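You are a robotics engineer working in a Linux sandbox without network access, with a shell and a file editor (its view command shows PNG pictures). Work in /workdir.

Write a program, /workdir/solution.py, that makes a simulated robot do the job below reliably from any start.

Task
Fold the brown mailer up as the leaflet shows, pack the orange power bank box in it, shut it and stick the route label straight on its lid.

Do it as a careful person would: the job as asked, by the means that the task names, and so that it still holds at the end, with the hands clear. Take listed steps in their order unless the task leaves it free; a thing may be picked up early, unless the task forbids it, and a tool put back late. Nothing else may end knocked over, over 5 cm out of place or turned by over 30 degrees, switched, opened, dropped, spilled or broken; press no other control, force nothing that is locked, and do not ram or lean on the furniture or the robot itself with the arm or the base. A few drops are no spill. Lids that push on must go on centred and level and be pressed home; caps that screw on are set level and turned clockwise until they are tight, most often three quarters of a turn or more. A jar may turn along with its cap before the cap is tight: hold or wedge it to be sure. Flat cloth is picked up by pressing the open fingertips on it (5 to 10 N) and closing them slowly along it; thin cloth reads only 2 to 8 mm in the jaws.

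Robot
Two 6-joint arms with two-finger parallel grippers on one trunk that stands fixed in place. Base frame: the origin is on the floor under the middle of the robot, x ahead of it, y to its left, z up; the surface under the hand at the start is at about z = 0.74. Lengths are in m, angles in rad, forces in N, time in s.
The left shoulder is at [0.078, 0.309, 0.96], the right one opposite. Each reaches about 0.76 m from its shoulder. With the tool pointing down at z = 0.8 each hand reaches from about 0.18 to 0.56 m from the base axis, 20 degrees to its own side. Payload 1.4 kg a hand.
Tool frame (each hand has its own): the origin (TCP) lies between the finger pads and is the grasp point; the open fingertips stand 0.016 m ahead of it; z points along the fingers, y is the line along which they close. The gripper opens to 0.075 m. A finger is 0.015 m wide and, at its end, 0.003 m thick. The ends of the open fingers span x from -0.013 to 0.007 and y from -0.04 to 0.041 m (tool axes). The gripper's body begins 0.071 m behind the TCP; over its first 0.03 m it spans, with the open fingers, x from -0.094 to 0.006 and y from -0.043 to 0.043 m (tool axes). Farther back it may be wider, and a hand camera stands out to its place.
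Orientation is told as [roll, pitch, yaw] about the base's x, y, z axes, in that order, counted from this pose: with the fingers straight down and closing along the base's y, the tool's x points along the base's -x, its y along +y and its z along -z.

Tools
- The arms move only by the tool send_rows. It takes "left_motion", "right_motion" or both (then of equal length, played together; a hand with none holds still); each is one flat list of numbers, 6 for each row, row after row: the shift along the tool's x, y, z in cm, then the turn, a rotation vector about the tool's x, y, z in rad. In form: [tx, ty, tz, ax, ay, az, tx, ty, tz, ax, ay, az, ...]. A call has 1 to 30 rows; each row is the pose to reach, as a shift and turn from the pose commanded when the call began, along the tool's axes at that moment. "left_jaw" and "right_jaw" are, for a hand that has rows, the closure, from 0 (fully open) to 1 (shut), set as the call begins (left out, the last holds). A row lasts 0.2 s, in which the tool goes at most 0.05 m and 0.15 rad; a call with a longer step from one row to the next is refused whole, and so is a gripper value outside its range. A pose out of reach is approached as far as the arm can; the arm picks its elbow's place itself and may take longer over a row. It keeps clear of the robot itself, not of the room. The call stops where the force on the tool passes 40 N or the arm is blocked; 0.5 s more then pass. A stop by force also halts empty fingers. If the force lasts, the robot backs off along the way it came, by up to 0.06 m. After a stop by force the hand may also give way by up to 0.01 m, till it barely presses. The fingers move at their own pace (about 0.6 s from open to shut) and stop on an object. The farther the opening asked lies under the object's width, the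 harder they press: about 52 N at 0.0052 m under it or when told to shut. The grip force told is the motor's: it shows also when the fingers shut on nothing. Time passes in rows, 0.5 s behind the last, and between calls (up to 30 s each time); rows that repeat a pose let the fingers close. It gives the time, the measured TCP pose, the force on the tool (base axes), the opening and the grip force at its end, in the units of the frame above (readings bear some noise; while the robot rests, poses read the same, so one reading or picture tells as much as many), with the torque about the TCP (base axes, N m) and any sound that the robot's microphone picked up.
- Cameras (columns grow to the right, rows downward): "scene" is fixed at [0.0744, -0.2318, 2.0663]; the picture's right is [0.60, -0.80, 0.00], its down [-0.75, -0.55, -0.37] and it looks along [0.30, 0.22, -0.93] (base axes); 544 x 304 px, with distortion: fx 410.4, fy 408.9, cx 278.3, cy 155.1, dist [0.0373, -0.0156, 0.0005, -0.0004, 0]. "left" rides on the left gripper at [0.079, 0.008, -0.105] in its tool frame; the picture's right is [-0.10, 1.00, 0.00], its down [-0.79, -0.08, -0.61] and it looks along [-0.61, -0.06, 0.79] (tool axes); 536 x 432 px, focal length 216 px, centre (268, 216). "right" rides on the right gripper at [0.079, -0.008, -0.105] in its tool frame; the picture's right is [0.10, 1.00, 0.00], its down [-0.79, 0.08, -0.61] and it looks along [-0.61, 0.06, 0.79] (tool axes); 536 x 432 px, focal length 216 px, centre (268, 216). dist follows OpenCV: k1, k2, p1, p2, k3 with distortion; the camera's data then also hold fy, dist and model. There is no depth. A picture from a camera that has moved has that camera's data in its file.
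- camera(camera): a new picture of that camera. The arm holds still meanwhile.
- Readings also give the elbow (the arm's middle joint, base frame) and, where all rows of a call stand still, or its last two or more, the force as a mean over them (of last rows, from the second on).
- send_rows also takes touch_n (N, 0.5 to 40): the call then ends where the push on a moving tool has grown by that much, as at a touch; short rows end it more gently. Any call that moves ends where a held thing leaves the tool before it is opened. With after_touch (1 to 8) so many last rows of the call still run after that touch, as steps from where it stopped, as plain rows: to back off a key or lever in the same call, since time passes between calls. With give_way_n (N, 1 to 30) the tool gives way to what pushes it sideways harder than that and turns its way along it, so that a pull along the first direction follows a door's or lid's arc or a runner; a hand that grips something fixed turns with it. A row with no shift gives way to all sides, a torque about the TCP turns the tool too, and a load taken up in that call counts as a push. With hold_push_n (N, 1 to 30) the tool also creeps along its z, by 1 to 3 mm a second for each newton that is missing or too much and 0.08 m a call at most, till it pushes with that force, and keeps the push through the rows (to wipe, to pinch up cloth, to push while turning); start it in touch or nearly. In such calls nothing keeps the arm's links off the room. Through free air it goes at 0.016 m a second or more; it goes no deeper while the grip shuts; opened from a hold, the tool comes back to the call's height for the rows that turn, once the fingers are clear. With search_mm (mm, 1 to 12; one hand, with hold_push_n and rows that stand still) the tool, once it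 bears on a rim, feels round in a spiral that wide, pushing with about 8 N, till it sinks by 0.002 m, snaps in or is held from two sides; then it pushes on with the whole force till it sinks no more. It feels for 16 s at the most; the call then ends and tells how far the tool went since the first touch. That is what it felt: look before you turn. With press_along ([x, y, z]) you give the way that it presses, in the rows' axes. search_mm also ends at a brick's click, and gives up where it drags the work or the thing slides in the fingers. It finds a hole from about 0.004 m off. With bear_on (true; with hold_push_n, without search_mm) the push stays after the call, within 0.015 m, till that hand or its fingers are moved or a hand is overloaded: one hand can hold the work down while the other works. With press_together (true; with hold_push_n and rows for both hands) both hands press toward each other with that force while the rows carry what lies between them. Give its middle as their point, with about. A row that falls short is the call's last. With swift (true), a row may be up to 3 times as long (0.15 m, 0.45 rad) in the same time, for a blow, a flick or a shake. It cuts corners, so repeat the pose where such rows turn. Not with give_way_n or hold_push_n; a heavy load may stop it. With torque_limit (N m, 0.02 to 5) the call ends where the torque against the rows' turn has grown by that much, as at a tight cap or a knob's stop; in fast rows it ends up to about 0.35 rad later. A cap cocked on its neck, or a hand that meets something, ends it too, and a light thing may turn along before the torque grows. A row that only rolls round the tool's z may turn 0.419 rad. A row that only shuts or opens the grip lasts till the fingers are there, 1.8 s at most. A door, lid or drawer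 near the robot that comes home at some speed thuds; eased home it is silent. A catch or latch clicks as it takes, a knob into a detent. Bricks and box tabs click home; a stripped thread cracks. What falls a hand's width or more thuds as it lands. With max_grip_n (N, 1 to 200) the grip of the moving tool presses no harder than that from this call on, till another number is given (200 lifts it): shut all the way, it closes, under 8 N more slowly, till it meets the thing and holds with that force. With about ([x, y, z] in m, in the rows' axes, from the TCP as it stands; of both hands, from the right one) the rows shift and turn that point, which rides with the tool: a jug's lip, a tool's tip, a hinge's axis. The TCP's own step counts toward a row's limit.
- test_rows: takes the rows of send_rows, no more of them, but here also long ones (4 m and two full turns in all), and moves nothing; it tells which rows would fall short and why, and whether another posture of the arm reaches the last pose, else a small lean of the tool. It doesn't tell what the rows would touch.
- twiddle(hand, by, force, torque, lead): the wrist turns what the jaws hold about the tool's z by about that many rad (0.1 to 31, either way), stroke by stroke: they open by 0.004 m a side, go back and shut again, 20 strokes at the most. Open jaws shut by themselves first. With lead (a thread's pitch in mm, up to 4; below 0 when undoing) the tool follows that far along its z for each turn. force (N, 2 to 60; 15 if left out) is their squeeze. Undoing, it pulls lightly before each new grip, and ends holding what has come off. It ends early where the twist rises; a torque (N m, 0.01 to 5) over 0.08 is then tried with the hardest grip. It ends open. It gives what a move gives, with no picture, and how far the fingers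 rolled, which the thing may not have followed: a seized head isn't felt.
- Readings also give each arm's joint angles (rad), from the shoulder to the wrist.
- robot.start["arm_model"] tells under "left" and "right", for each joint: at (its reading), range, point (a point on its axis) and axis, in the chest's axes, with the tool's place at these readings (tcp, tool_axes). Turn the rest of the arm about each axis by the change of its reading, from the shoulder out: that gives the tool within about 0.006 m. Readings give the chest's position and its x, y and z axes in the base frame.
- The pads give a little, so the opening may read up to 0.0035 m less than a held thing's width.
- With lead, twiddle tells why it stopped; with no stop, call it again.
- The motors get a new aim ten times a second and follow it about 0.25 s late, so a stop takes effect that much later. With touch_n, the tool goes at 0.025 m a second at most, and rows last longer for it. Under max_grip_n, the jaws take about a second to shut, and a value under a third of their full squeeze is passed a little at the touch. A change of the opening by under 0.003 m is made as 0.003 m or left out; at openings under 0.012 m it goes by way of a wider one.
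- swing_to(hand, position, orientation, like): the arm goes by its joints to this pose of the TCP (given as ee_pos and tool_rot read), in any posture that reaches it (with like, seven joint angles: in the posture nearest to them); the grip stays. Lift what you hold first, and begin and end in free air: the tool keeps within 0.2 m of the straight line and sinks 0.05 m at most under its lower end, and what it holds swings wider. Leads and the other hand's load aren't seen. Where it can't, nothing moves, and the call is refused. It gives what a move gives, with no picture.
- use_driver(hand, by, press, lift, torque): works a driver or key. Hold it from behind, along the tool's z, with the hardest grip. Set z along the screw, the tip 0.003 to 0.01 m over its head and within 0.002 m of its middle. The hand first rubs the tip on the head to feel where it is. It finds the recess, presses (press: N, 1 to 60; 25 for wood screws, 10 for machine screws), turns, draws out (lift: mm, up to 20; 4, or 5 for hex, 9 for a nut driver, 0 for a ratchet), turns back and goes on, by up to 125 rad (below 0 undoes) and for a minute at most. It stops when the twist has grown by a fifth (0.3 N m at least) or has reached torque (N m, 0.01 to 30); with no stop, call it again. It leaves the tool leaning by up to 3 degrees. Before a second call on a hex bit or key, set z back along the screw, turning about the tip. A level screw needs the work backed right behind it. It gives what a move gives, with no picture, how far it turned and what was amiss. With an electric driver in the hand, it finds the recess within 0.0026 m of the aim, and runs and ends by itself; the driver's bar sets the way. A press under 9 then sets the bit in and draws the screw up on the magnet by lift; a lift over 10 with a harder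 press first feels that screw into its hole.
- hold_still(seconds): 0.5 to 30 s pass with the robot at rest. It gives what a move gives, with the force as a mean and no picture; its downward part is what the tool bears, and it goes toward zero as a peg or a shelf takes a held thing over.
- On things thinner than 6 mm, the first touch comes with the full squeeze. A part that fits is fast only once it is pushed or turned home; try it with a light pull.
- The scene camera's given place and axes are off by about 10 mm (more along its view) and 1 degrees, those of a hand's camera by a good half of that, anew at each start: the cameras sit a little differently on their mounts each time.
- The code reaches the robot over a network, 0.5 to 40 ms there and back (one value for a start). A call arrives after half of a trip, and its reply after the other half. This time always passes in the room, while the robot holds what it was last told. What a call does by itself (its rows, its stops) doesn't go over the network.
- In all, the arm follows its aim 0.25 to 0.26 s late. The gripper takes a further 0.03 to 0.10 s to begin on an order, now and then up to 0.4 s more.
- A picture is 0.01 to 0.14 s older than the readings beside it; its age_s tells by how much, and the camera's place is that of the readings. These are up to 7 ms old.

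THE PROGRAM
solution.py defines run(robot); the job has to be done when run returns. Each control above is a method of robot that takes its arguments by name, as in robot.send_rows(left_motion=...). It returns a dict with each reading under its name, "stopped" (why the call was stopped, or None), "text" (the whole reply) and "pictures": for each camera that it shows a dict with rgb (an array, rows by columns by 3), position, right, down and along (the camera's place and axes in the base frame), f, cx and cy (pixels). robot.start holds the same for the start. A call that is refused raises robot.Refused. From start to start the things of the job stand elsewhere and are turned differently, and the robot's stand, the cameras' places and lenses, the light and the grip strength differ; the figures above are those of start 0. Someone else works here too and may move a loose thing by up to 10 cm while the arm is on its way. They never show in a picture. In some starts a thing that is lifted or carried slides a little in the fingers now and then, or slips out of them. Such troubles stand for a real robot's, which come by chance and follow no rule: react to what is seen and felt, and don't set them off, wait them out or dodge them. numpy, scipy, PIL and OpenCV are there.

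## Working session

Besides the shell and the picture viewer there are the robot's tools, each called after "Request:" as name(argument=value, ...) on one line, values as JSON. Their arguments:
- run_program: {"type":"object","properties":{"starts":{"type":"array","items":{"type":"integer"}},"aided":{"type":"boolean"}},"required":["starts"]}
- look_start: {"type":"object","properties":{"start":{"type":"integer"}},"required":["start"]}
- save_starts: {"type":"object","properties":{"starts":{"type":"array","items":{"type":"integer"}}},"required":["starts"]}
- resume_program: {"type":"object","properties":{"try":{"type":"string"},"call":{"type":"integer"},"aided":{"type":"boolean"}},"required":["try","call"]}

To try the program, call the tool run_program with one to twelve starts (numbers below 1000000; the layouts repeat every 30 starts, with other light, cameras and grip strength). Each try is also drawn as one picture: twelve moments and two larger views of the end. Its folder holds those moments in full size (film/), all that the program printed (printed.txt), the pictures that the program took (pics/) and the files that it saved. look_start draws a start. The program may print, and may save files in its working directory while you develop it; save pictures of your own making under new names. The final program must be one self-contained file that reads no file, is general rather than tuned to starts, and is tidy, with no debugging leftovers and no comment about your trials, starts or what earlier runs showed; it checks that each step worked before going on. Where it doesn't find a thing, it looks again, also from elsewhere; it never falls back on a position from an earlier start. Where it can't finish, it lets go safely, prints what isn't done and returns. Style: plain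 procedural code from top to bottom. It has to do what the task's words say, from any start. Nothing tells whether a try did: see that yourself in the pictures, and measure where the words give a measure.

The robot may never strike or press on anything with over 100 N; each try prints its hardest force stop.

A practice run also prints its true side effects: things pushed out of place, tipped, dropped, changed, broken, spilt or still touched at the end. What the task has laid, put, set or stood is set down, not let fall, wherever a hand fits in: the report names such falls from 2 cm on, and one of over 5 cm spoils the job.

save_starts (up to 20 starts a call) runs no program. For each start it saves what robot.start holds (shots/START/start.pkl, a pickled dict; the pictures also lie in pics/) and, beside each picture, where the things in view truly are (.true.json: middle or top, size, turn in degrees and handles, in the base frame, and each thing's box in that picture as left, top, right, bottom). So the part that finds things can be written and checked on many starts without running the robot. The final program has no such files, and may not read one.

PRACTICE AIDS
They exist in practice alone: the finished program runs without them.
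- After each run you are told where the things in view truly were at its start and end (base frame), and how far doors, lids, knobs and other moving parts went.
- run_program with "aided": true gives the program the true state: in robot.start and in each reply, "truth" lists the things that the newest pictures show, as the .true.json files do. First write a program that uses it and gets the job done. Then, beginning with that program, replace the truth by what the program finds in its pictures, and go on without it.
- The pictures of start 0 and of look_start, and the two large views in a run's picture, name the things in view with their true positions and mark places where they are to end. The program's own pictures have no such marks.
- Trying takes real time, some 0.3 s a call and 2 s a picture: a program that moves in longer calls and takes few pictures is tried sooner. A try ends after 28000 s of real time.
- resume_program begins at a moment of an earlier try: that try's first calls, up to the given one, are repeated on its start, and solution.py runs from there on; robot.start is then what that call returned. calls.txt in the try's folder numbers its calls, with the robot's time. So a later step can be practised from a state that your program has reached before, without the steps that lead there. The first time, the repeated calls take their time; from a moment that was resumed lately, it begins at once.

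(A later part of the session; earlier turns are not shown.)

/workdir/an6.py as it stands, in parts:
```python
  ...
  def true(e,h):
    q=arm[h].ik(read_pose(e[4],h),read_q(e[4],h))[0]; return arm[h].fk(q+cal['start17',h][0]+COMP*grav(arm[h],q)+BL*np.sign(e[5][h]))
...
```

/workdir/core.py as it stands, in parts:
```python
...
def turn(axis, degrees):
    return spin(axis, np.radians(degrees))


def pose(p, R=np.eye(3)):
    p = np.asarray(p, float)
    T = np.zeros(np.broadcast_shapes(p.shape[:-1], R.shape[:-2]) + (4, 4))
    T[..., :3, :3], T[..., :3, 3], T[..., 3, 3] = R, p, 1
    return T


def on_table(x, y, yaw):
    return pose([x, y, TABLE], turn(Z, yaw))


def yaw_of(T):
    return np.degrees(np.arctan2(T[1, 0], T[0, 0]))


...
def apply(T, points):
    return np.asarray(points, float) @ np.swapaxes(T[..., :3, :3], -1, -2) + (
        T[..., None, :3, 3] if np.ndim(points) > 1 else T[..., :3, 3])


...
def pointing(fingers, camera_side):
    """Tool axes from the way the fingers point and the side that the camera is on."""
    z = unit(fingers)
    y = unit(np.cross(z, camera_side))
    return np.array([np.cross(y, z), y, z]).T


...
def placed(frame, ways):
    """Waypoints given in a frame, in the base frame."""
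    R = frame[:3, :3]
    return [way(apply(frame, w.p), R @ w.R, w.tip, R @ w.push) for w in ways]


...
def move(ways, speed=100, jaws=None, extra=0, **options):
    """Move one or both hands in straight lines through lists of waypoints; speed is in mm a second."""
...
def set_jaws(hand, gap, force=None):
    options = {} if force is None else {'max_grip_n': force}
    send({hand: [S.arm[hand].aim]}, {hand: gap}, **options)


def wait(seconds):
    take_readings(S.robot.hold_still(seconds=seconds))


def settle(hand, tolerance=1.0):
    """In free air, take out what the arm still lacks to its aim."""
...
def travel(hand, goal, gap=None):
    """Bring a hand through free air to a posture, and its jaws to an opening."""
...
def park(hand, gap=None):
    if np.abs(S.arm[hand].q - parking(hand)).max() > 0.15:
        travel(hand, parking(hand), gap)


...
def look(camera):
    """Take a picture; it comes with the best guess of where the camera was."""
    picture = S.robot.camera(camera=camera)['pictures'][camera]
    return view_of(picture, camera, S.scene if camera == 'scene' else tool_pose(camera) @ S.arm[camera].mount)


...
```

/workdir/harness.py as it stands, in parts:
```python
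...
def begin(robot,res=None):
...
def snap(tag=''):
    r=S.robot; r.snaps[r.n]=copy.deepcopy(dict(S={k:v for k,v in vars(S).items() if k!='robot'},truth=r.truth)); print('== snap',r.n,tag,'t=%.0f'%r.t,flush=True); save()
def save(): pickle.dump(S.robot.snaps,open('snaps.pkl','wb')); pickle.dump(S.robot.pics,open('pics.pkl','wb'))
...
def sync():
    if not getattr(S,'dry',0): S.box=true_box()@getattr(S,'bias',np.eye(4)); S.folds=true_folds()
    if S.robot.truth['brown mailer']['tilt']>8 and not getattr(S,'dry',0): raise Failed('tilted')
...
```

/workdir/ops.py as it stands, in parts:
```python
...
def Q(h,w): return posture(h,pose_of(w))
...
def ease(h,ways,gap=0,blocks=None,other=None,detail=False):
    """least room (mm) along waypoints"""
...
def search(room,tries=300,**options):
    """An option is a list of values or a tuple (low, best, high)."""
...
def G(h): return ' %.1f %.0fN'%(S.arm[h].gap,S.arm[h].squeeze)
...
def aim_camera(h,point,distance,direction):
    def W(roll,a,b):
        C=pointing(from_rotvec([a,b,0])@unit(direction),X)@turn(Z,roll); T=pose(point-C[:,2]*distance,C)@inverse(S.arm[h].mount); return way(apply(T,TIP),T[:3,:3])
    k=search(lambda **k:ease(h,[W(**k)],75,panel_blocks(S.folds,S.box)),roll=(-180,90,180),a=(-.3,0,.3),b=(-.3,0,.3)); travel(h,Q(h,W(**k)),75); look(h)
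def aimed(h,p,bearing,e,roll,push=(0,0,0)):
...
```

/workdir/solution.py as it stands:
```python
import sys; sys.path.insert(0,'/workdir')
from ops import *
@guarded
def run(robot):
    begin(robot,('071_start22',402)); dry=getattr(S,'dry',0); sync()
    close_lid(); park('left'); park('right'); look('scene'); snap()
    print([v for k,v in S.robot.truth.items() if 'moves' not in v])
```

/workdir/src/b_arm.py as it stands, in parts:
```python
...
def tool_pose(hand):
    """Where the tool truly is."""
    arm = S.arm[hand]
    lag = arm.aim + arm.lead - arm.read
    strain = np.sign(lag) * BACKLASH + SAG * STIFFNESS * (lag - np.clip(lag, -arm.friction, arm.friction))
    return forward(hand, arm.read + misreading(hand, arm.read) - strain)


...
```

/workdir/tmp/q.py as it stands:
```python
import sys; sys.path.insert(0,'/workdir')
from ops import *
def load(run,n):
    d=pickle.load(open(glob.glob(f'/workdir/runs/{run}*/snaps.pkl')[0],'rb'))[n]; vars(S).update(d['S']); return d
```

```bash
cd /workdir; cat runs/057_start22/solution.py; echo -----; for n in 051 063 064 065 066 068; do echo "## $n"; cat runs/${n}_start22/solution.py | tail -n +4; done; ls runs/072_start22 runs/072_start22/pics
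```

```text
import sys; sys.path.insert(0,'/workdir')
from ops import *
@guarded
def run(robot):
    begin(robot,('054_start22',119)); h='left'; o='right'
    kh=dict(v=0,side=-1,lean=0); P=plough_ways(0,1,-6,-10)
    print(ease(h,P,0,detail=True),ease(o,[straddle_way(**kh)],75,panel_blocks(S.folds,S.box),balls_of(h,P[-1],0),True),ease(o,[held('front',36,**kh,a=27)],0,detail=True))
    kh['v']=-28; P=plough_ways(28,1,-6,-10)
    travel(h,Q(h,P[0]),0)
    seize(o,'front',**kh,e=84); move({o:[held('front',36,**kh,a=a,P=1) for a in (65,46,27)]},40); show('tilted',o)
    move({h:P[1:4]},80); show('under',h)
    move({o:[held('front',36,**kh,a=a,P=1) for a in (45,62)]},40); set_jaws(o,75,200); show('released')
    move({o:[straddle_way(**kh,z=22,P=0,t=-10),straddle_way(**kh,z=-3,P=0),straddle_way(**kh)]},30); show('hold',o); snap()
    for a,b in ((4,6),(6,8),(8,9),(9,10)): move({h:P[a:b]},60); show('p%d'%b,h)
    print(strain(h)); wait(9); show('held'); look('scene')
    move({h:[P[8],P[7],P[6],shifted(P[5],0,np.zeros(3))]},60); show('back',h)
    move({h:[shifted(P[5],-P[5].R[:,2]*50,np.zeros(3))]}); move({o:[straddle_way(**kh,P=0),straddle_way(**kh,z=85,P=0)]}); wait(2); show('off'); sync(); snap(); look('scene')
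-----
## 051
def run(robot):
    begin(robot,('045_start22',82)); h='left'; G=on_table(400,50,0); r=35.7
    move_bank(h,on_table(300,590,0)@pose(15*Z))
    k=dict(v=-28,side=-1,lean=0)
    gather(h,'front',**k)
    move({h:[held('front',3,**k,a=90,box=pose(4*Z)@between(S.box,G,t)) for t in np.linspace(0,1,5)]},80); S.box=G; show('carried',h)
    drop(h,'front',**k); show('dropped'); sync(); snap()
    k=choose(lambda e,**k:ease(h,seize_ways('front',e=e,**k)+[held('front',r,a=a,P=2,**k) for a in (90,142)],20),lambda lean,e,**k:.1*abs(lean)+.3*e,v=[-28,28],side=[1,-1],lean=[-30,-15,0,15,30],e=[60,68,75])
    seize(h,'front',**k); k.pop('e')
    overfold(h,'front',**k,top=142,seconds=8); let_go(h); show('off'); sync(); snap()
    k=dict(v=0,side=1,lean=0)
    for i in range(2):
        if S.folds['tuck']<18: pinch(h,'tuck',**k); snap()
    gather(h,'tuck',**k); wait(3); drop(h,'tuck',**k); show('dropped'); sync(); snap(); look('scene')
## 063
def run(robot):
    begin(robot,('057_start22',142)); h='left'; o='right'
    press_back(dict(v=-28,side=-1,lean=15),dict(side=1,lean0=-6,lean1=-10)); sync(); snap(); look('scene'); look(h); look(o)
    if getattr(S,'dry',0): S.folds['back']=92
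    turn_box(on_table(400,60,-90)); snap(); look('scene')
    travel(h,Q(h,ear_ways('front','-')[0]),0); hold(o,'-'); sync(); look(h)
    for w in ('front','back'): fold_ear(h,w,'-')
    snap(); look(h); look(o); look('scene')
    roll_up(h,o,'-'); snap(); roll_in(h,'-'); snap(); look(h); look(o); look('scene')
## 064
def run(robot):
    begin(robot,('057_start22',142)); h='left'; o='right'
    press_back(dict(v=-28,side=-1,lean=15),dict(side=1,lean0=-6,lean1=-10)); sync(); snap(); look('scene')
    if getattr(S,'dry',0): S.folds.update({'back':90,'lid':-15,'back ear-':-25})
    turn_box(on_table(400,60,-90)); snap(); look('scene')
    travel(h,Q(h,ear_ways('front','-')[0]),0); hold(o,'-'); sync(); look(h)
    for w in ('front','back'): fold_ear(h,w,'-')
    snap(); look(h); look(o); look('scene')
    roll_up(h,o,'-'); snap(); roll_in(h,o,'-'); snap(); look(h); look(o); look('scene')
## 065
def run(robot):
    begin(robot,('063_start22',203)); h='left'; o='right'
    fold_ear(h,'back','-')
    if getattr(S,'dry',0): S.folds.update({'back':76,'back ear-':90})
    nudge(h,'-')
    if getattr(S,'dry',0): S.folds.update({'back':90})
    snap(); look(h); look(o); look('scene')
    roll_up(h,o,'-'); snap(); roll_in(h,o,'-'); rock(h,'-'); snap(); look(h); look(o); look('scene')
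## 066
def run(robot):
    begin(robot,('065_start22',247)); h='left'; o='right'; dry=getattr(S,'dry',0)
    press_top(h,'-'); sync(); grip_wall(h,'-'); let_go(o,30,55); park(o)
    carry_wall(h,'-',on_table(405,95,-98)); sync(); look('scene'); look(h)
    for w in ('front','back'):
        fold_ear(o,w,'+')
        if dry: S.folds[w+' ear+']=90
    snap(); look(o); look(h); look('scene')
    roll_up2(o,h,'+'); roll_in2(o,'+')
    if dry: S.folds.update({n+'+':90 for n in ('outer','top','inner')})
    look(o); press_top(o,'+'); let_go(h,30,65); sync(); park(h); snap(); look('scene')
    L=np.array(S.robot.truth['route label']['centre'])*1e3
    for d in ([.5,0,-1],[1,0,-.55]): aim_camera(o,L-[30,0,0],190,d)
    park(o); snap()
## 068
def run(robot):
    begin(robot,('066_start22',326)); dry=getattr(S,'dry',0); sync(); true_room()
    grip_wall('left','-'); carry_wall('left','-',on_table(435,100,-92)); let_go('left',30,65); sync()
    pack_bank('left'); snap()
    fold_wing('right','+'); snap(); away=fold_wing('left','-',True); snap()
    close_lid(away); park('left'); park('right'); look('scene'); snap()
    print(S.robot.truth.keys())
runs/072_start22:
calls.txt
film
film.png
log.txt
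pics
pics.pkl
printed.txt
snaps.pkl
solution.py
texts.txt

runs/072_start22/pics:
470_left.json
470_left.png
475_right.json
475_right.png
495_scene.json
495_scene.png
```

View /workdir/runs/072_start22/film.png

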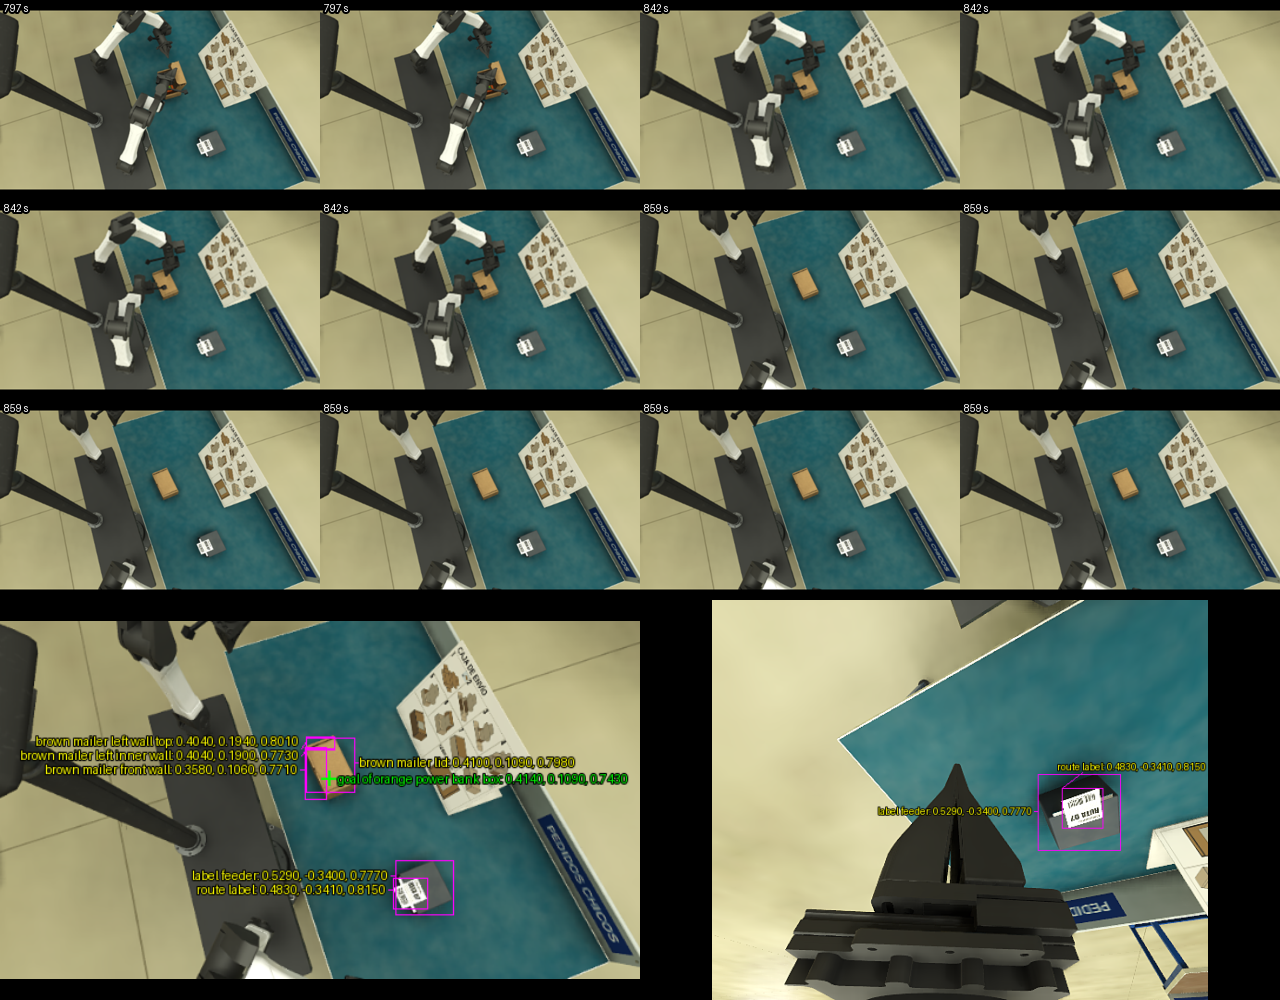

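View /workdir/start0/pics/000_scene.png

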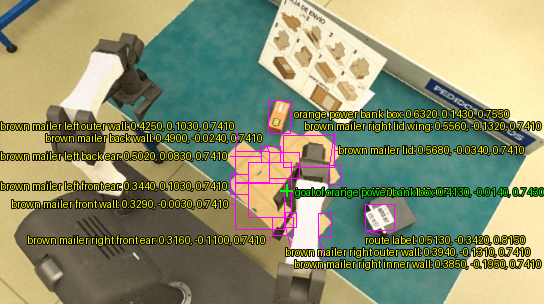

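```bash
cd /workdir; cat sheet.py; ls runs/066_start22/pics; ls runs/00[1-9]*/pics | head -60; ls tmp | head -80; python - <<'E'
import pickle
d=pickle.load(open('/workdir/runs/072_start22/snaps.pkl','rb'));print(d.keys())
for k,v in d[max(d)]['truth'].items():
    if 'moves' not in v or k.endswith('lid'): print(v)
E
tail -5 runs/072_start22/calls.txt
```

```text
import sys,glob
from PIL import Image, ImageDraw
def sheet(fs,out='tmp/a.png',cols=3,scale=1.0,crop=None):
    ims=[]
    for f in fs:
        a=Image.open(f).convert('RGB')
        if ('left' in f or 'right' in f) and a.size==(536,432): a=a.rotate(180)
        if crop: a=a.crop(crop)
        if scale!=1: a=a.resize((int(a.width*scale),int(a.height*scale)),Image.LANCZOS)
        ImageDraw.Draw(a).text((3,3),f.split('/')[-1],fill=(255,0,0)); ims.append(a)
    w=max(a.width for a in ims); h=max(a.height for a in ims)
    cols=min(cols,len(ims))
    W=Image.new('RGB',(w*cols,h*((len(ims)+cols-1)//cols)))
    for i,a in enumerate(ims): W.paste(a,((i%cols)*w,(i//cols)*h))
    W.save(out)
if __name__=='__main__':
    import argparse
    p=argparse.ArgumentParser(); p.add_argument('fs',nargs='+'); p.add_argument('-c',type=int,default=3); p.add_argument('-s',type=float,default=1); p.add_argument('-o',default='tmp/a.png'); p.add_argument('-k',type=int,nargs=4)
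    a=p.parse_args(); sheet(a.fs,a.o,a.c,a.s,a.k)
317_scene.json
317_scene.png
318_left.json
318_left.png
338_right.json
338_right.png
339_left.json
339_left.png
340_scene.json
340_scene.png
348_right.json
348_right.png
362_right.json
362_right.png
374_scene.json
374_scene.png
376_right.json
376_right.png
378_right.json
378_right.png
runs/003_start0/pics:
000_left.json
000_left.png
000_right.json
000_right.png
000_scene.json
000_scene.png
003_right.json
003_right.png
005_right.json
005_right.png
007_right.json
007_right.png
009_right.json
009_right.png

runs/004_start5/pics:
000_left.json
000_left.png
000_right.json
000_right.png
000_scene.json
000_scene.png
003_right.json
003_right.png
005_right.json
005_right.png
008_right.json
008_right.png
011_right.json
011_right.png
013_right.json
013_right.png

runs/005_start0/pics:
000_left.json
000_left.png
000_right.json
000_right.png
000_scene.json
000_scene.png

runs/006_start17/pics:
000_left.json
000_left.png
000_right.json
000_right.png
000_scene.json
000_scene.png
003_scene.json
003_scene.png
008_right.json
008_right.png
012_right.json
012_right.png
016_right.json
016_right.png
020_right.json
020_right.png
023_right.json
a.png
b.png
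cal.pkl
coll.pkl
coll2.pkl
coll_b.npy
coll_h.npy
dry
e1.py
e2.py
e3.py
exp_e1.py
exp_tuck.py
fits.pkl
m0.png
m1.png
p.sh
q.py
r.py
dict_keys([409, 428])
{'name': 'brown mailer', 'centre': [0.41, 0.109, 0.741], 'size': [0.176, 0.103, 0.003], 'yaw': -86.0, 'tilt': 0, 'foot_top_z': [0.74, 0.743]}
{'name': 'orange power bank box', 'centre': [0.403, 0.111, 0.758], 'size': [0.11, 0.05, 0.03], 'yaw': -87.0, 'tilt': 0, 'foot_top_z': [0.743, 0.773]}
{'name': 'brown mailer inside', 'top': [0.414, 0.109, 0.743], 'size': [0.132, 0.076], 'yaw': -86.0}
{'name': 'route label', 'centre': [0.483, -0.341, 0.815], 'size': [0.06, 0.074, 0.0], 'yaw': -88.0, 'tilt': 0, 'foot_top_z': [0.815, 0.816]}
{'name': 'brown mailer lid', 'centre': [0.41, 0.109, 0.798], 'moves': 'turns', 'axis': [0.07, -1.0, 0.0], 'pivot': [0.46, 0.113, 0.8], 'now': 91.3, 'shut_open': [90.0, 0.0]}
{'name': 'label feeder', 'centre': [0.529, -0.34, 0.777], 'size': [0.12, 0.118, 0.075], 'yaw': -88.0, 'tilt': 0, 'foot_top_z': [0.74, 0.815]}
{'name': 'mailer leaflet', 'centre': [0.806, 0.047, 0.873], 'size': [0.42, 0.193, 0.265], 'yaw': -90.0, 'tilt': 0, 'foot_top_z': [0.74, 1.005]}
424 846.2 s hold_still
425 849.5 s send_rows
426 856.1 s send_rows
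427 859.2 s send_rows
428 859.2 s camera
```

```bash
cd /workdir; python - <<'E'
from PIL import Image
a=Image.open('runs/066_start22/pics/376_right.png').rotate(180); b=Image.open('runs/066_start22/pics/378_right.png').rotate(180)
c=Image.open('runs/003_start0/pics/005_right.png').rotate(180);d=Image.open('runs/003_start0/pics/009_right.png').rotate(180)
W=Image.new('RGB',(536*2,432*2))
for i,x in enumerate((a,b,c,d)): W.paste(x,((i%2)*536,(i//2)*432))
W.save('tmp/a.png')
E
```

```text
(no output)
```

View /workdir/tmp/a.png

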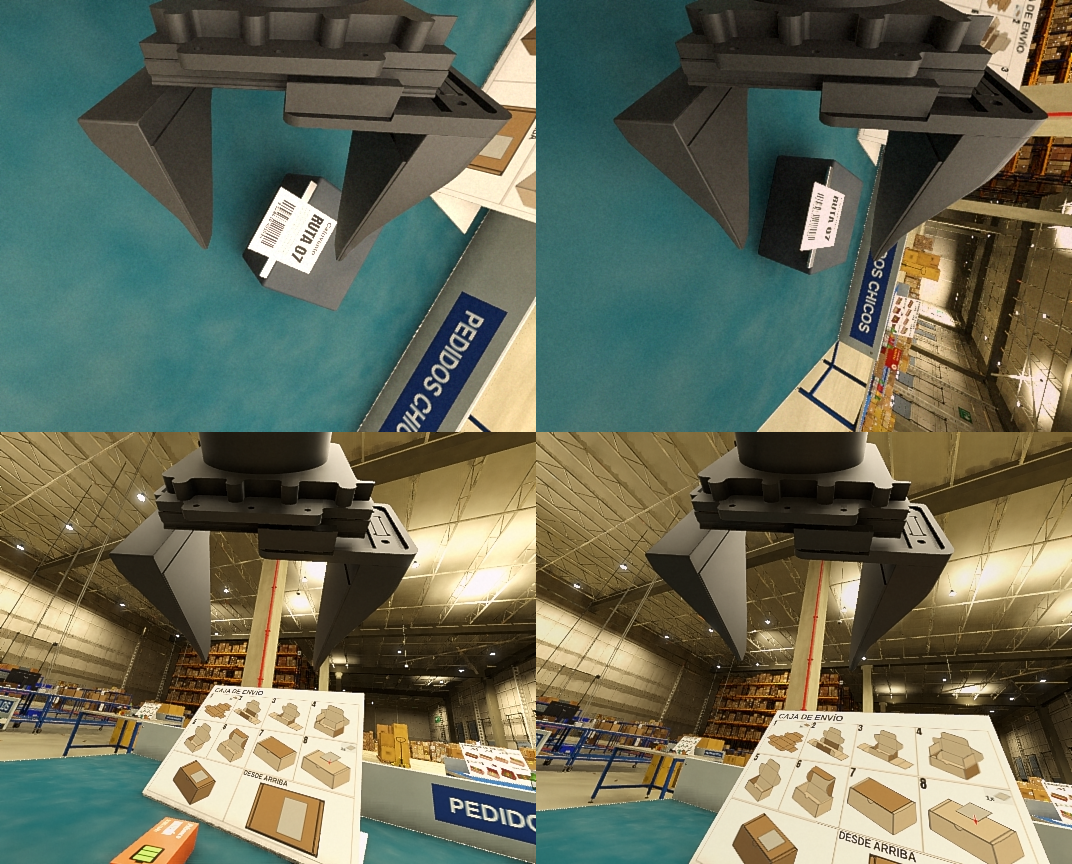

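```bash
cd /workdir; python - <<'E'
from PIL import Image
import glob
fs=sorted(glob.glob('runs/004_start5/pics/0[01][1-9]_right.png')+glob.glob('runs/003_start0/pics/00[37]_right.png'))
print(fs)
W=Image.new('RGB',(536*3,432*3))
for i,f in enumerate(fs): W.paste(Image.open(f).rotate(180),((i%3)*536,(i//3)*432))
W.resize((1206,972)).save('tmp/a.png')
E
python - <<'E'
import json
for n in range(30):
    T={t['name']:t for t in json.load(open(f'/workdir/shots/{n}/pics/000_scene.true.json'))['things']}
    g=lambda k:(T[k]['centre'][:2],T[k]['yaw']) if k in T else None
    print(n,g('brown mailer'),g('orange power bank box'),g('route label'),T.get('route label',{}).get('size'),g('mailer leaflet'))
E
```

```text
['runs/003_start0/pics/003_right.png', 'runs/003_start0/pics/007_right.png', 'runs/004_start5/pics/003_right.png', 'runs/004_start5/pics/005_right.png', 'runs/004_start5/pics/008_right.png', 'runs/004_start5/pics/011_right.png', 'runs/004_start5/pics/013_right.png']
0 ([0.409, -0.014], -97.0) ([0.632, 0.143], -160.0) ([0.513, -0.342], -119.0) [0.06, 0.074, 0.0] None
1 ([0.452, 0.021], 172.0) ([0.334, 0.255], 118.0) ([0.536, -0.284], -67.0) [0.06, 0.074, 0.0] None
2 ([0.454, 0.114], 174.0) ([0.335, 0.403], -104.0) ([0.546, -0.262], -60.0) [0.06, 0.074, 0.0] None
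3 ([0.381, 0.08], -75.0) ([0.553, 0.372], 137.0) ([0.445, -0.258], -114.0) [0.06, 0.074, 0.0] None
4 ([0.494, -0.008], 40.0) ([0.501, 0.357], -143.0) ([0.421, -0.354], -77.0) [0.06, 0.074, 0.0] None
5 ([0.264, -0.049], -88.0) ([0.305, 0.244], -157.0) ([0.375, -0.413], -69.0) [0.06, 0.074, 0.0] None
6 ([0.453, -0.021], -33.0) ([0.399, 0.316], -50.0) ([0.505, -0.451], -62.0) [0.06, 0.074, 0.0] None
7 ([0.474, 0.016], -40.0) ([0.337, 0.327], -91.0) ([0.498, -0.277], -53.0) [0.06, 0.074, 0.0] None
8 ([0.344, 0.185], -52.0) ([0.317, 0.461], 119.0) ([0.382, -0.21], -62.0) [0.06, 0.074, 0.0] None
9 ([0.39, 0.214], -70.0) ([0.408, 0.486], 107.0) ([0.472, -0.212], -76.0) [0.06, 0.074, 0.0] None
10 ([0.482, 0.03], -65.0) ([0.493, 0.362], -67.0) ([0.625, -0.289], -60.0) [0.06, 0.074, 0.0] None
11 ([0.44, 0.137], -39.0) ([0.622, 0.478], -27.0) ([0.507, -0.169], -126.0) [0.06, 0.074, 0.0] None
12 ([0.447, -0.013], 81.0) ([0.505, 0.279], 37.0) ([0.428, -0.401], -54.0) [0.06, 0.074, 0.0] None
13 ([0.493, -0.025], -123.0) ([0.423, 0.179], 1.0) ([0.41, -0.364], -126.0) [0.06, 0.074, 0.0] None
14 ([0.393, 0.093], 45.0) ([0.401, 0.419], -55.0) ([0.404, -0.242], -64.0) [0.06, 0.074, 0.0] None
15 ([0.533, 0.051], 101.0) ([0.46, 0.42], -104.0) ([0.678, -0.298], -93.0) [0.06, 0.074, 0.0] None
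16 ([0.477, -0.06], -95.0) ([0.436, 0.331], -4.0) ([0.352, -0.405], -101.0) [0.06, 0.074, 0.0] None
17 ([0.425, -0.052], -90.0) ([0.545, 0.309], -81.0) ([0.71, -0.286], -124.0) [0.06, 0.074, 0.0] None
18 ([0.509, -0.08], 78.0) ([0.498, 0.252], -160.0) ([0.529, -0.36], -112.0) [0.06, 0.074, 0.0] None
19 ([0.409, 0.23], -27.0) ([0.368, 0.548], -144.0) ([0.519, -0.117], -99.0) [0.06, 0.074, 0.0] None
20 ([0.437, 0.27], 131.0) ([0.548, 0.511], 50.0) ([0.513, -0.206], -59.0) [0.06, 0.074, 0.0] None
21 ([0.292, 0.179], -149.0) ([0.415, 0.449], 80.0) ([0.489, -0.269], -70.0) [0.06, 0.074, 0.0] None
22 ([0.358, -0.009], -56.0) ([0.404, 0.321], 10.0) ([0.483, -0.341], -88.0) [0.06, 0.074, 0.0] None
23 ([0.374, 0.12], -128.0) ([0.465, 0.417], -120.0) ([0.411, -0.183], -125.0) [0.06, 0.074, 0.0] None
24 ([0.382, 0.036], -111.0) ([0.274, 0.235], 175.0) ([0.478, -0.367], -55.0) [0.06, 0.074, 0.0] None
25 ([0.483, 0.208], -135.0) ([0.386, 0.421], 137.0) ([0.504, -0.318], -55.0) [0.06, 0.074, 0.0] None
26 ([0.424, -0.05], 28.0) ([0.565, 0.209], 43.0) ([0.432, -0.438], -62.0) [0.06, 0.074, 0.0] None
27 ([0.426, 0.0], 72.0) ([0.462, 0.384], -85.0) ([0.364, -0.382], -121.0) [0.06, 0.074, 0.0] None
28 ([0.461, 0.129], -120.0) ([0.524, 0.47], -110.0) ([0.462, -0.218], -110.0) [0.06, 0.074, 0.0] None
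29 ([0.466, -0.051], -11.0) ([0.327, 0.24], -163.0) ([0.404, -0.318], -113.0) [0.06, 0.074, 0.0] None
```

View /workdir/tmp/a.png

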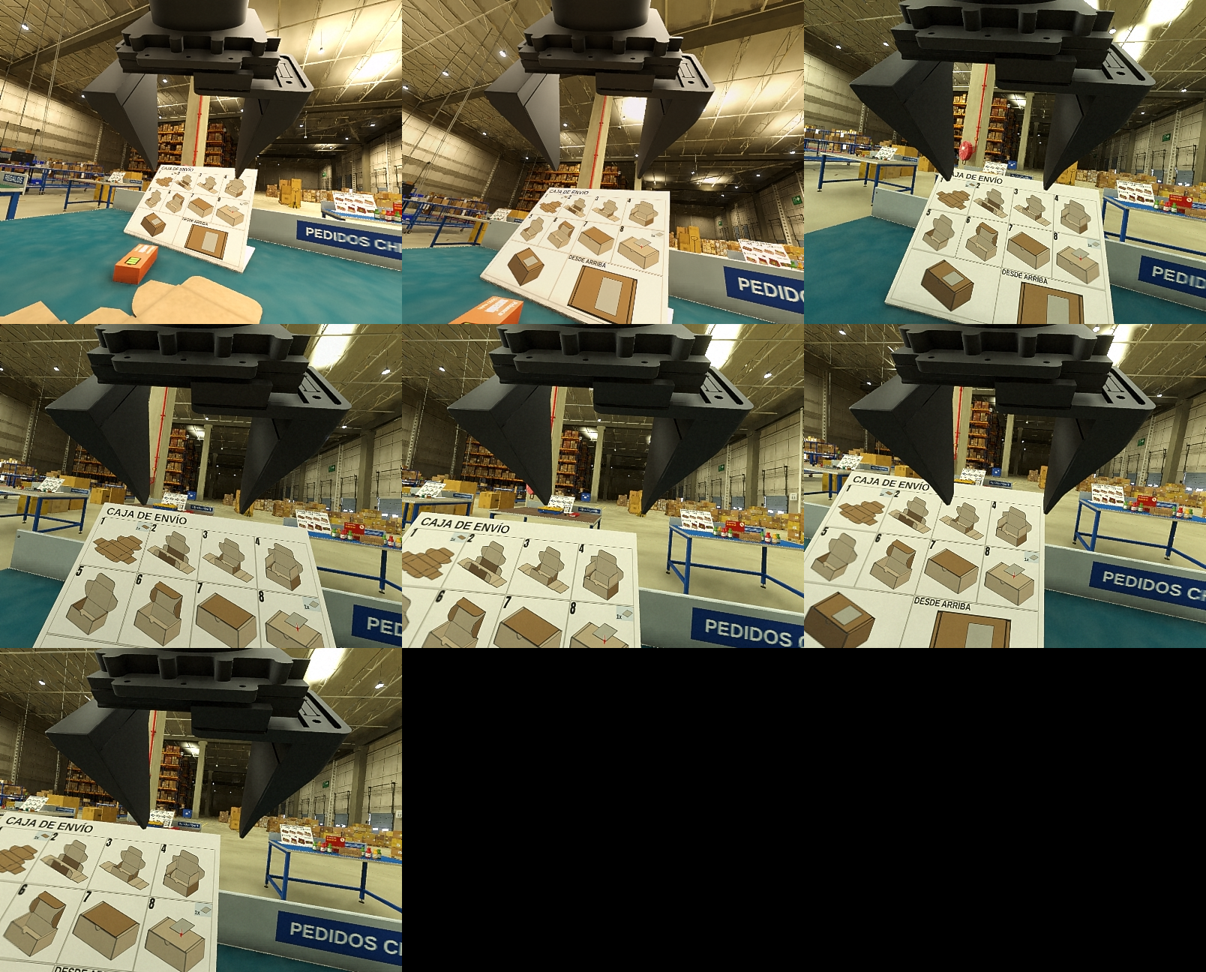

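```bash
cd /workdir; python - <<'E'
from PIL import Image
import cv2,numpy as np
a=np.array(Image.open('runs/003_start0/pics/005_right.png').convert('RGB').rotate(180))
c=a[335:432,235:345]
b=np.array(Image.open('runs/004_start5/pics/008_right.png').convert('RGB').rotate(180))[330:432,160:310]
W=Image.new('RGB',(110*6+150*4,97*6)); W.paste(Image.fromarray(c).resize((110*6,97*6),Image.BICUBIC),(0,0)); W.paste(Image.fromarray(b).resize((600,408),Image.BICUBIC),(660,0)); W.save('tmp/a.png')
E
```

```text
(no output)
```

View /workdir/tmp/a.png

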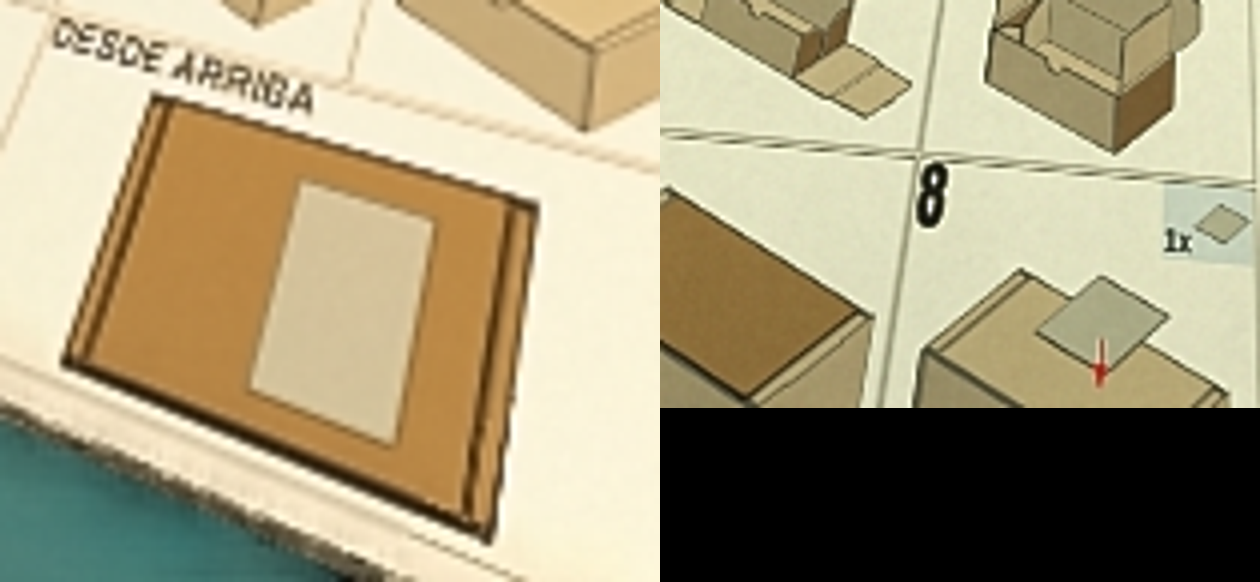

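```bash
cd /workdir; python - <<'E'
import cv2,numpy as np
H=cv2.getPerspectiveTransform(np.float32([[153,95],[541,202],[491,543],[62,361]]),np.float32([[-89.7,53.3],[89.7,53.3],[89.7,-53.3],[-89.7,-53.3]]))
p=cv2.perspectiveTransform(np.float32([[[299,181],[437,220],[394,447],[247,389]]]),H)[0];print(p,p.mean(0))
E
```

```text
[[ -9.459281  36.086823]
 [ 51.07448   36.75355 ]
 [ 51.354904 -38.38935 ]
 [ -8.591196 -38.64147 ]] [21.094727  -1.0476112]
```

```bash
cd /workdir
cat >> ops.py <<'E'
def label_way(L,gx,b,side,tilt,back=0,up=0,depth=14,push=(0,0,0)):
    R=turn(X,-tilt)@pointing([sin(b),cos(b),0],side*np.array([cos(b),-sin(b),0]))
    return placed(L,[way(np.array([gx,depth-37,up])-back*R[:,2],R,push=push)])[0]
def true_label(T=None):
    t=(T or S.robot.truth)['route label']; return pose(np.array(t['centre'])*1e3,turn(Z,t['yaw']))
E
cat > tmp/e4.py <<'E'
import sys; sys.path.insert(0,'/workdir/tmp')
from q import *
import json
load('072',428); h='right'; S.bank=None
for n in range(30):
    T={t['name']:t for t in json.load(open(f'/workdir/shots/{n}/pics/000_scene.true.json'))['things']}
    L=true_label(T); S.feeder=(L@pose([0,46,-37.5]),np.array([60,59,37.5])); S.leaflet=None
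    out=[]
    for tilt in (0,15,30,45):
        ok=[b for b in range(-75,76,15) if max(ease(h,[label_way(L,-b/5,b,s,tilt,k,u) for k,u in ((22,0),(0,0),(0,60))],16) for s in (1,-1))>-3]
        out.append(f'{tilt}:'+(f'{ok[0]}..{ok[-1]}({len(ok)})' if ok else '-'))
    print(n,L[:2,3].round(),round(yaw_of(L)),*out)
S.feeder=None
for B in ((430,100,-90),(410,110,-90),(430,50,-90),(430,100,-60),(430,0,-70)):
  L=on_table(*B)@pose([21,0,66]); out=[]
  for tilt in (5,15,30,45):
    ok=[b for b in range(-75,76,15) if max(ease(h,[label_way(L,-b/5,b,s,tilt,k,u) for k,u in ((30,0),(0,0),(0,60))],16) for s in (1,-1))>-3]
    out.append(f'{tilt}:'+(f'{ok[0]}..{ok[-1]}({len(ok)})' if ok else '-'))
  print(B,*out)
E
python tmp/e4.py
```

```text
0 [ 513. -342.] -119 0:30..30(1) 15:-75..30(4) 30:-75..45(9) 45:-75..30(8)
1 [ 536. -284.] -67 0:-30..-30(1) 15:-45..75(7) 30:-45..75(9) 45:-30..75(8)
2 [ 546. -262.] -60 0:-30..-30(1) 15:-30..75(6) 30:-30..75(8) 45:-30..75(8)
3 [ 445. -258.] -114 0:- 15:0..30(3) 30:-75..30(6) 45:-75..30(8)
4 [ 421. -354.] -77 0:- 15:-45..-15(3) 30:-45..60(6) 45:-45..60(8)
5 [ 375. -413.] -69 0:- 15:-30..-15(2) 30:-30..0(3) 45:-30..15(4)
6 [ 505. -451.] -62 0:0..0(1) 15:-15..30(4) 30:-15..45(5) 45:-15..75(7)
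7 [ 498. -277.] -53 0:- 15:-30..15(4) 30:-30..60(7) 45:-30..75(8)
8 [ 382. -210.] -62 0:- 15:-45..-15(3) 30:-45..-15(3) 45:-45..0(4)
9 [ 472. -212.] -76 0:- 15:-45..45(4) 30:-45..45(7) 45:-45..45(7)
10 [ 625. -289.] -60 0:-30..0(3) 15:-30..75(8) 30:-15..75(7) 45:-15..75(7)
11 [ 507. -169.] -126 0:0..0(1) 15:-30..15(4) 30:-45..15(5) 45:-60..15(6)
12 [ 428. -401.] -54 0:- 15:-15..15(3) 30:-15..30(4) 45:-15..30(4)
13 [ 410. -364.] -126 0:- 15:0..30(3) 30:0..45(4) 45:-15..45(5)
14 [ 404. -242.] -64 0:- 15:-45..-15(3) 30:-45..0(4) 45:-45..30(6)
15 [ 678. -298.] -93 0:-60..60(9) 15:-60..45(8) 30:-60..45(8) 45:-45..45(7)
16 [ 352. -405.] -101 0:- 15:- 30:-45..45(2) 45:-45..45(5)
17 [ 710. -286.] -124 0:-75..30(8) 15:-75..0(6) 30:-75..0(6) 45:-75..-15(5)
18 [ 529. -360.] -112 0:- 15:-60..45(7) 30:-60..45(8) 45:-60..45(8)
19 [ 519. -117.] -99 0:15..30(2) 15:-15..30(4) 30:-75..30(8) 45:-75..30(8)
20 [ 513. -206.] -59 0:-30..-30(1) 15:-45..75(6) 30:-45..75(9) 45:-45..75(9)
21 [ 489. -269.] -70 0:- 15:-45..45(5) 30:-45..60(8) 45:-45..60(8)
22 [ 483. -341.] -88 0:- 15:-45..45(5) 30:-45..45(7) 45:-45..45(7)
23 [ 411. -183.] -125 0:- 15:0..15(2) 30:-15..15(3) 45:-30..15(4)
24 [ 478. -367.] -55 0:- 15:-15..15(3) 30:-15..45(5) 45:-15..60(6)
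25 [ 504. -318.] -55 0:-15..-15(1) 15:-30..15(4) 30:-30..45(6) 45:-30..75(8)
26 [ 432. -438.] -62 0:- 15:-15..15(3) 30:-15..30(4) 45:-15..45(5)
27 [ 364. -382.] -121 0:- 15:30..45(2) 30:15..45(3) 45:0..45(4)
28 [ 462. -218.] -110 0:- 15:0..30(3) 30:-75..30(7) 45:-75..30(8)
29 [ 404. -318.] -113 0:- 15:15..45(3) 30:0..45(4) 45:-60..45(7)
(430, 100, -90) 5:- 15:-75..-75(1) 30:-75..15(7) 45:-75..0(6)
(410, 110, -90) 5:- 15:- 30:-75..15(6) 45:-75..0(6)
(430, 50, -90) 5:- 15:- 30:-75..15(7) 45:-75..15(7)
(430, 100, -60) 5:-75..-45(3) 15:-75..45(7) 30:-75..45(9) 45:-75..30(8)
(430, 0, -70) 5:-75..45(3) 15:-75..45(4) 30:-75..45(9) 45:-75..45(9)
```

```bash
cd /workdir; cat > solution.py <<'E'
import sys; sys.path.insert(0,'/workdir')
from ops import *
def lab(tag,h='right'):
    t=S.robot.truth['route label']; print(S.robot.n,tag,t['centre'],t['yaw'],t['tilt'],t['foot_top_z'],t['size'],'fresh' if 'route label' in S.robot.fresh else 'stale','tip',np.round(apply(tool_pose(h),TIP)),G(h),flush=True)
@guarded
def run(robot):
    begin(robot,('072_start22',428)); dry=getattr(S,'dry',0); sync(); h='right'; o='left'; S.bank=None
    L=true_label(); S.feeder=(L@pose([0,46,-37.5]),np.array([60,59,37.5]))
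    B=S.box@pose([21,0,66])
    k=search(lambda **k:min(ease(h,[label_way(L,0,tilt=30,back=a,up=u,**k) for a,u in ((25,-10),(0,0),(0,60))],24),ease(h,[label_way(B,0,tilt=30,back=a,up=u,**k) for a,u in ((30,0),(0,0),(0,60))],10)),b=(-20,0,20),side=[1,-1])
    W=lambda a,u,F=L,t=30,**kk:label_way(F,0,tilt=t,back=a,up=u,**k,**kk)
    aim_camera(o,L[:3,3],330,[.1,-1,-.6])
    travel(h,Q(h,W(30,-12)),24); settle(h); look(h); move({h:[W(0,0)]},40); settle(h); lab('at'); set_jaws(h,0,15); wait(.5); lab('shut'); look(h); look(o); snap()
    for u in (8,16,28,45,70): move({h:[W(0,u)]},30); lab('up%d'%u)
    look(h); look(o); snap(); park(o)
    travel(h,Q(h,W(0,55,B))); settle(h); aim_camera(o,B[:3,3]+20*Z,200,[0,-1,-.7]); lab('over'); look(h); snap()
E
V=1 python dry.py 22 072 428 2>&1 | grep '!!\|FAIL\|dry\|chose\|Error'
```

```text
   chose {'b': 12, 'side': 1} 5
   chose {'roll': 90, 'a': 0, 'b': 0} 43
   chose {'roll': 62, 'a': 0, 'b': 0} 37
!! [16, 190]left trunk 121 hands -3
dry end t=44
```

```bash
cd /workdir; sed -i 's/k=search(lambda \*\*k:ease(h,\[W(\*\*k)\],75,panel_blocks(S.folds,S.box)),roll=(-180,90,180)/k=search(lambda **k:ease(h,[W(**k)],75,panel_blocks(S.folds,S.box),arm_balls(OTHER[h],S.arm[OTHER[h]].q,30)),roll=(-180,90,180)/' ops.py; V=1 python dry.py 22 072 428 2>&1 | grep '!!\|FAIL\|dry\|chose\|Error'
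```

```text
   chose {'b': 12, 'side': 1} 5
   chose {'roll': 90, 'a': 0, 'b': 0} 43
   chose {'roll': 163, 'a': 0, 'b': 0} -1
dry end t=42
```

Request:
resume_program(try="072_start22", call=428, aided=true)

```text
start 22: the program ran to its end; ended at 912 s after 32 calls; force stops 0; side effects: post label is still touched; post box left side is still touched; picture: runs/073_start22/film.png
truly, at the start (base frame, m): brown mailer middle [0.358, -0.009, 0.741], turned -56.0 degrees; orange power bank box middle [0.404, 0.321, 0.755], turned 10.0 degrees; brown mailer inside top [0.361, -0.006, 0.743], turned -56.0 degrees; route label middle [0.483, -0.341, 0.815], turned -88.0 degrees; brown mailer left wall top middle [0.274, 0.117, 0.741], turned to -0.0 degrees (shut 90.0, open 0.0); brown mailer left outer wall middle [0.293, 0.09, 0.741], turned to -0.0 degrees (shut 90.0, open 0.0); brown mailer left back ear middle [0.365, 0.125, 0.741], turned to 0.0 degrees (shut 90.0, open 0.0); brown mailer left inner wall middle [0.257, 0.144, 0.741], turned to -0.0 degrees (shut 90.0, open 0.0); brown mailer left front ear middle [0.232, 0.037, 0.741], turned to -0.0 degrees (shut 90.0, open 0.0); brown mailer left lid wing middle [0.437, 0.162, 0.741], turned to 0.0 degrees (shut 90.0, open 0.0); brown mailer back wall middle [0.426, 0.036, 0.741], turned to -0.0 degrees (shut 90.0, open 0.0); brown mailer front wall middle [0.291, -0.053, 0.741], turned to 0.0 degrees (shut 90.0, open 0.0); brown mailer lid middle [0.492, 0.08, 0.741], turned to -0.0 degrees (shut 90.0, open 0.0); brown mailer tuck flap middle [0.555, 0.122, 0.741], turned to -0.0 degrees (shut 90.0, open 0.0); brown mailer right back ear middle [0.484, -0.054, 0.741], turned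 to 0.0 degrees (shut 90.0, open 0.0); brown mailer right outer wall middle [0.423, -0.107, 0.741], turned to -0.0 degrees (shut 90.0, open 0.0)
truly, at the end (base frame, m): route label middle [0.414, 0.094, 0.848], turned -85.0 degrees; brown mailer lid middle [0.409, 0.1, 0.798], turned to 91.3 degrees (shut 90.0, open 0.0); brown mailer left wall top middle [0.405, 0.185, 0.801], turned to 80.8 degrees (shut 90.0, open 0.0); brown mailer front wall middle [0.357, 0.098, 0.771], turned to 89.2 degrees (shut 90.0, open 0.0); brown mailer tuck flap middle [0.36, 0.098, 0.77], turned to 88.2 degrees (shut 90.0, open 0.0); brown mailer left lid wing middle [0.406, 0.177, 0.777], turned to 89.7 degrees (shut 90.0, open 0.0); brown mailer right wall top middle [0.412, 0.015, 0.801], turned to 80.8 degrees (shut 90.0, open 0.0); brown mailer left inner wall middle [0.405, 0.181, 0.773], turned to 98.4 degrees (shut 90.0, open 0.0); brown mailer back wall middle [0.459, 0.103, 0.771], turned to 91.3 degrees (shut 90.0, open 0.0); brown mailer left outer wall middle [0.405, 0.188, 0.771], turned to 90.4 degrees (shut 90.0, open 0.0); brown mailer right lid wing middle [0.413, 0.024, 0.777], turned to 90.9 degrees (shut 90.0, open 0.0); brown mailer right inner wall middle [0.412, 0.019, 0.773], turned to 98.4 degrees (shut 90.0, open 0.0); brown mailer right front ear middle [0.383, 0.014, 0.77], turned to 89.4 degrees (shut 90.0, open 0.0); brown mailer right outer wall middle [0.412, 0.012, 0.771], turned to 89.6 degrees (shut 90.0, open 0.0); mailer leaflet middle [0.806, 0.047, 0.873], turned -90.0 degrees
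truly, parts that move: brown mailer left wall top turns from 90 (shut) to 0 (open) degrees: -0 at the start, -0 to 80.8 on the way, 80.8 at the end; brown mailer left outer wall turns from 90 (shut) to 0 (open) degrees: -0 at the start, -0 to 90.4 on the way, 90.4 at the end; brown mailer left back ear turns from 90 (shut) to 0 (open) degrees: 0 at the start, 0 to 0 on the way, 0 at the end; brown mailer left inner wall turns from 90 (shut) to 0 (open) degrees: -0 at the start, -0 to 98.7 on the way, 98.4 at the end; brown mailer left front ear turns from 90 (shut) to 0 (open) degrees: -0 at the start, -0 to -0 on the way, -0 at the end; brown mailer left lid wing turns from 90 (shut) to 0 (open) degrees: 0 at the start, 0 to 89.9 on the way, 89.7 at the end; brown mailer back wall turns from 90 (shut) to 0 (open) degrees: -0 at the start, -0 to 91.3 on the way, 91.3 at the end; brown mailer front wall turns from 90 (shut) to 0 (open) degrees: 0 at the start, 0 to 89.5 on the way, 89.2 at the end
   chose {'b': 12, 'side': 1} 5
   chose {'roll': 90, 'a': 0, 'b': 0} 43
440 at [0.483, -0.341, 0.815] -88.0 0 [0.815, 0.816] [0.06, 0.074, 0.0] fresh tip [ 457. -343.  815.]  23.9 0N
442 shut [0.484, -0.342, 0.821] -88.0 0 [0.815, 0.828] [0.06, 0.074, 0.0] fresh tip [ 456. -346.  822.]  0.2 50N
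== snap 444  t=884
445 up8 [0.484, -0.342, 0.823] -88.0 6 [0.815, 0.83] [0.06, 0.074, 0.0] fresh tip [ 457. -346.  825.]  0.2 50N
446 up16 [0.483, -0.342, 0.826] -88.0 14 [0.815, 0.836] [0.06, 0.074, 0.0] fresh tip [ 455. -347.  831.]  0.2 50N
447 up28 [0.486, -0.341, 0.833] -88.0 29 [0.815, 0.851] [0.06, 0.074, 0.0] fresh tip [ 461. -346.  845.]  0.2 51N
448 up45 [0.485, -0.341, 0.847] -88.0 34 [0.827, 0.867] [0.06, 0.074, 0.0] fresh tip [ 460. -346.  861.]  0.2 50N
449 up70 [0.483, -0.341, 0.874] -88.0 33 [0.854, 0.894] [0.06, 0.074, 0.0] fresh tip [ 458. -346.  888.]  0.2 50N
== snap 451  t=889
   chose {'roll': 163, 'a': 0, 'b': 0} -1
459 over [0.414, 0.094, 0.848] -85.0 34 [0.828, 0.869] [0.06, 0.074, 0.0] fresh tip [390.  88. 864.]  0.2 50N
== snap 460  t=912
```

```bash
cd /workdir; python sheet.py runs/073_start22/pics/*_*.png -c 4 -s 0.7; ls runs/073_start22/pics/*.png; grep -n '^#45[5-9]' -A3 runs/073_start22/texts.txt | cut -c1-200 | head -30
```

```text
runs/073_start22/pics/496_scene.png
runs/073_start22/pics/499_left.png
runs/073_start22/pics/504_right.png
runs/073_start22/pics/511_right.png
runs/073_start22/pics/512_left.png
runs/073_start22/pics/518_right.png
runs/073_start22/pics/519_left.png
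runs/073_start22/pics/528_left.png
runs/073_start22/pics/529_right.png
404:#455 t: 903.8
405-left_ee_pos: [0.2328, 0.4694, 0.9932]
406-left_tool_rot: [-0.025, -0.003, 0.612]
407-left_contact_force: [5.0, 3.2, 1.8]
--
424:#456 t: 904.5
425-left_ee_pos: [0.2327, 0.4693, 0.9932]
426-left_tool_rot: [-0.024, -0.003, 0.614]
427-left_contact_force: [4.2, 4.0, 2.9]
--
444:#457 t: 905.3
445-left_ee_pos: [0.2327, 0.4693, 0.9931]
446-left_tool_rot: [-0.024, -0.003, 0.614]
447-left_contact_force: [4.3, 3.7, 1.5]
--
464:#458 t: 911.8
465-left_ee_pos: [0.4282, 0.1455, 0.8789]
466-left_tool_rot: [1.398, 1.061, 3.027]
467-left_contact_force: [0.5, 2.1, 5.1]
```

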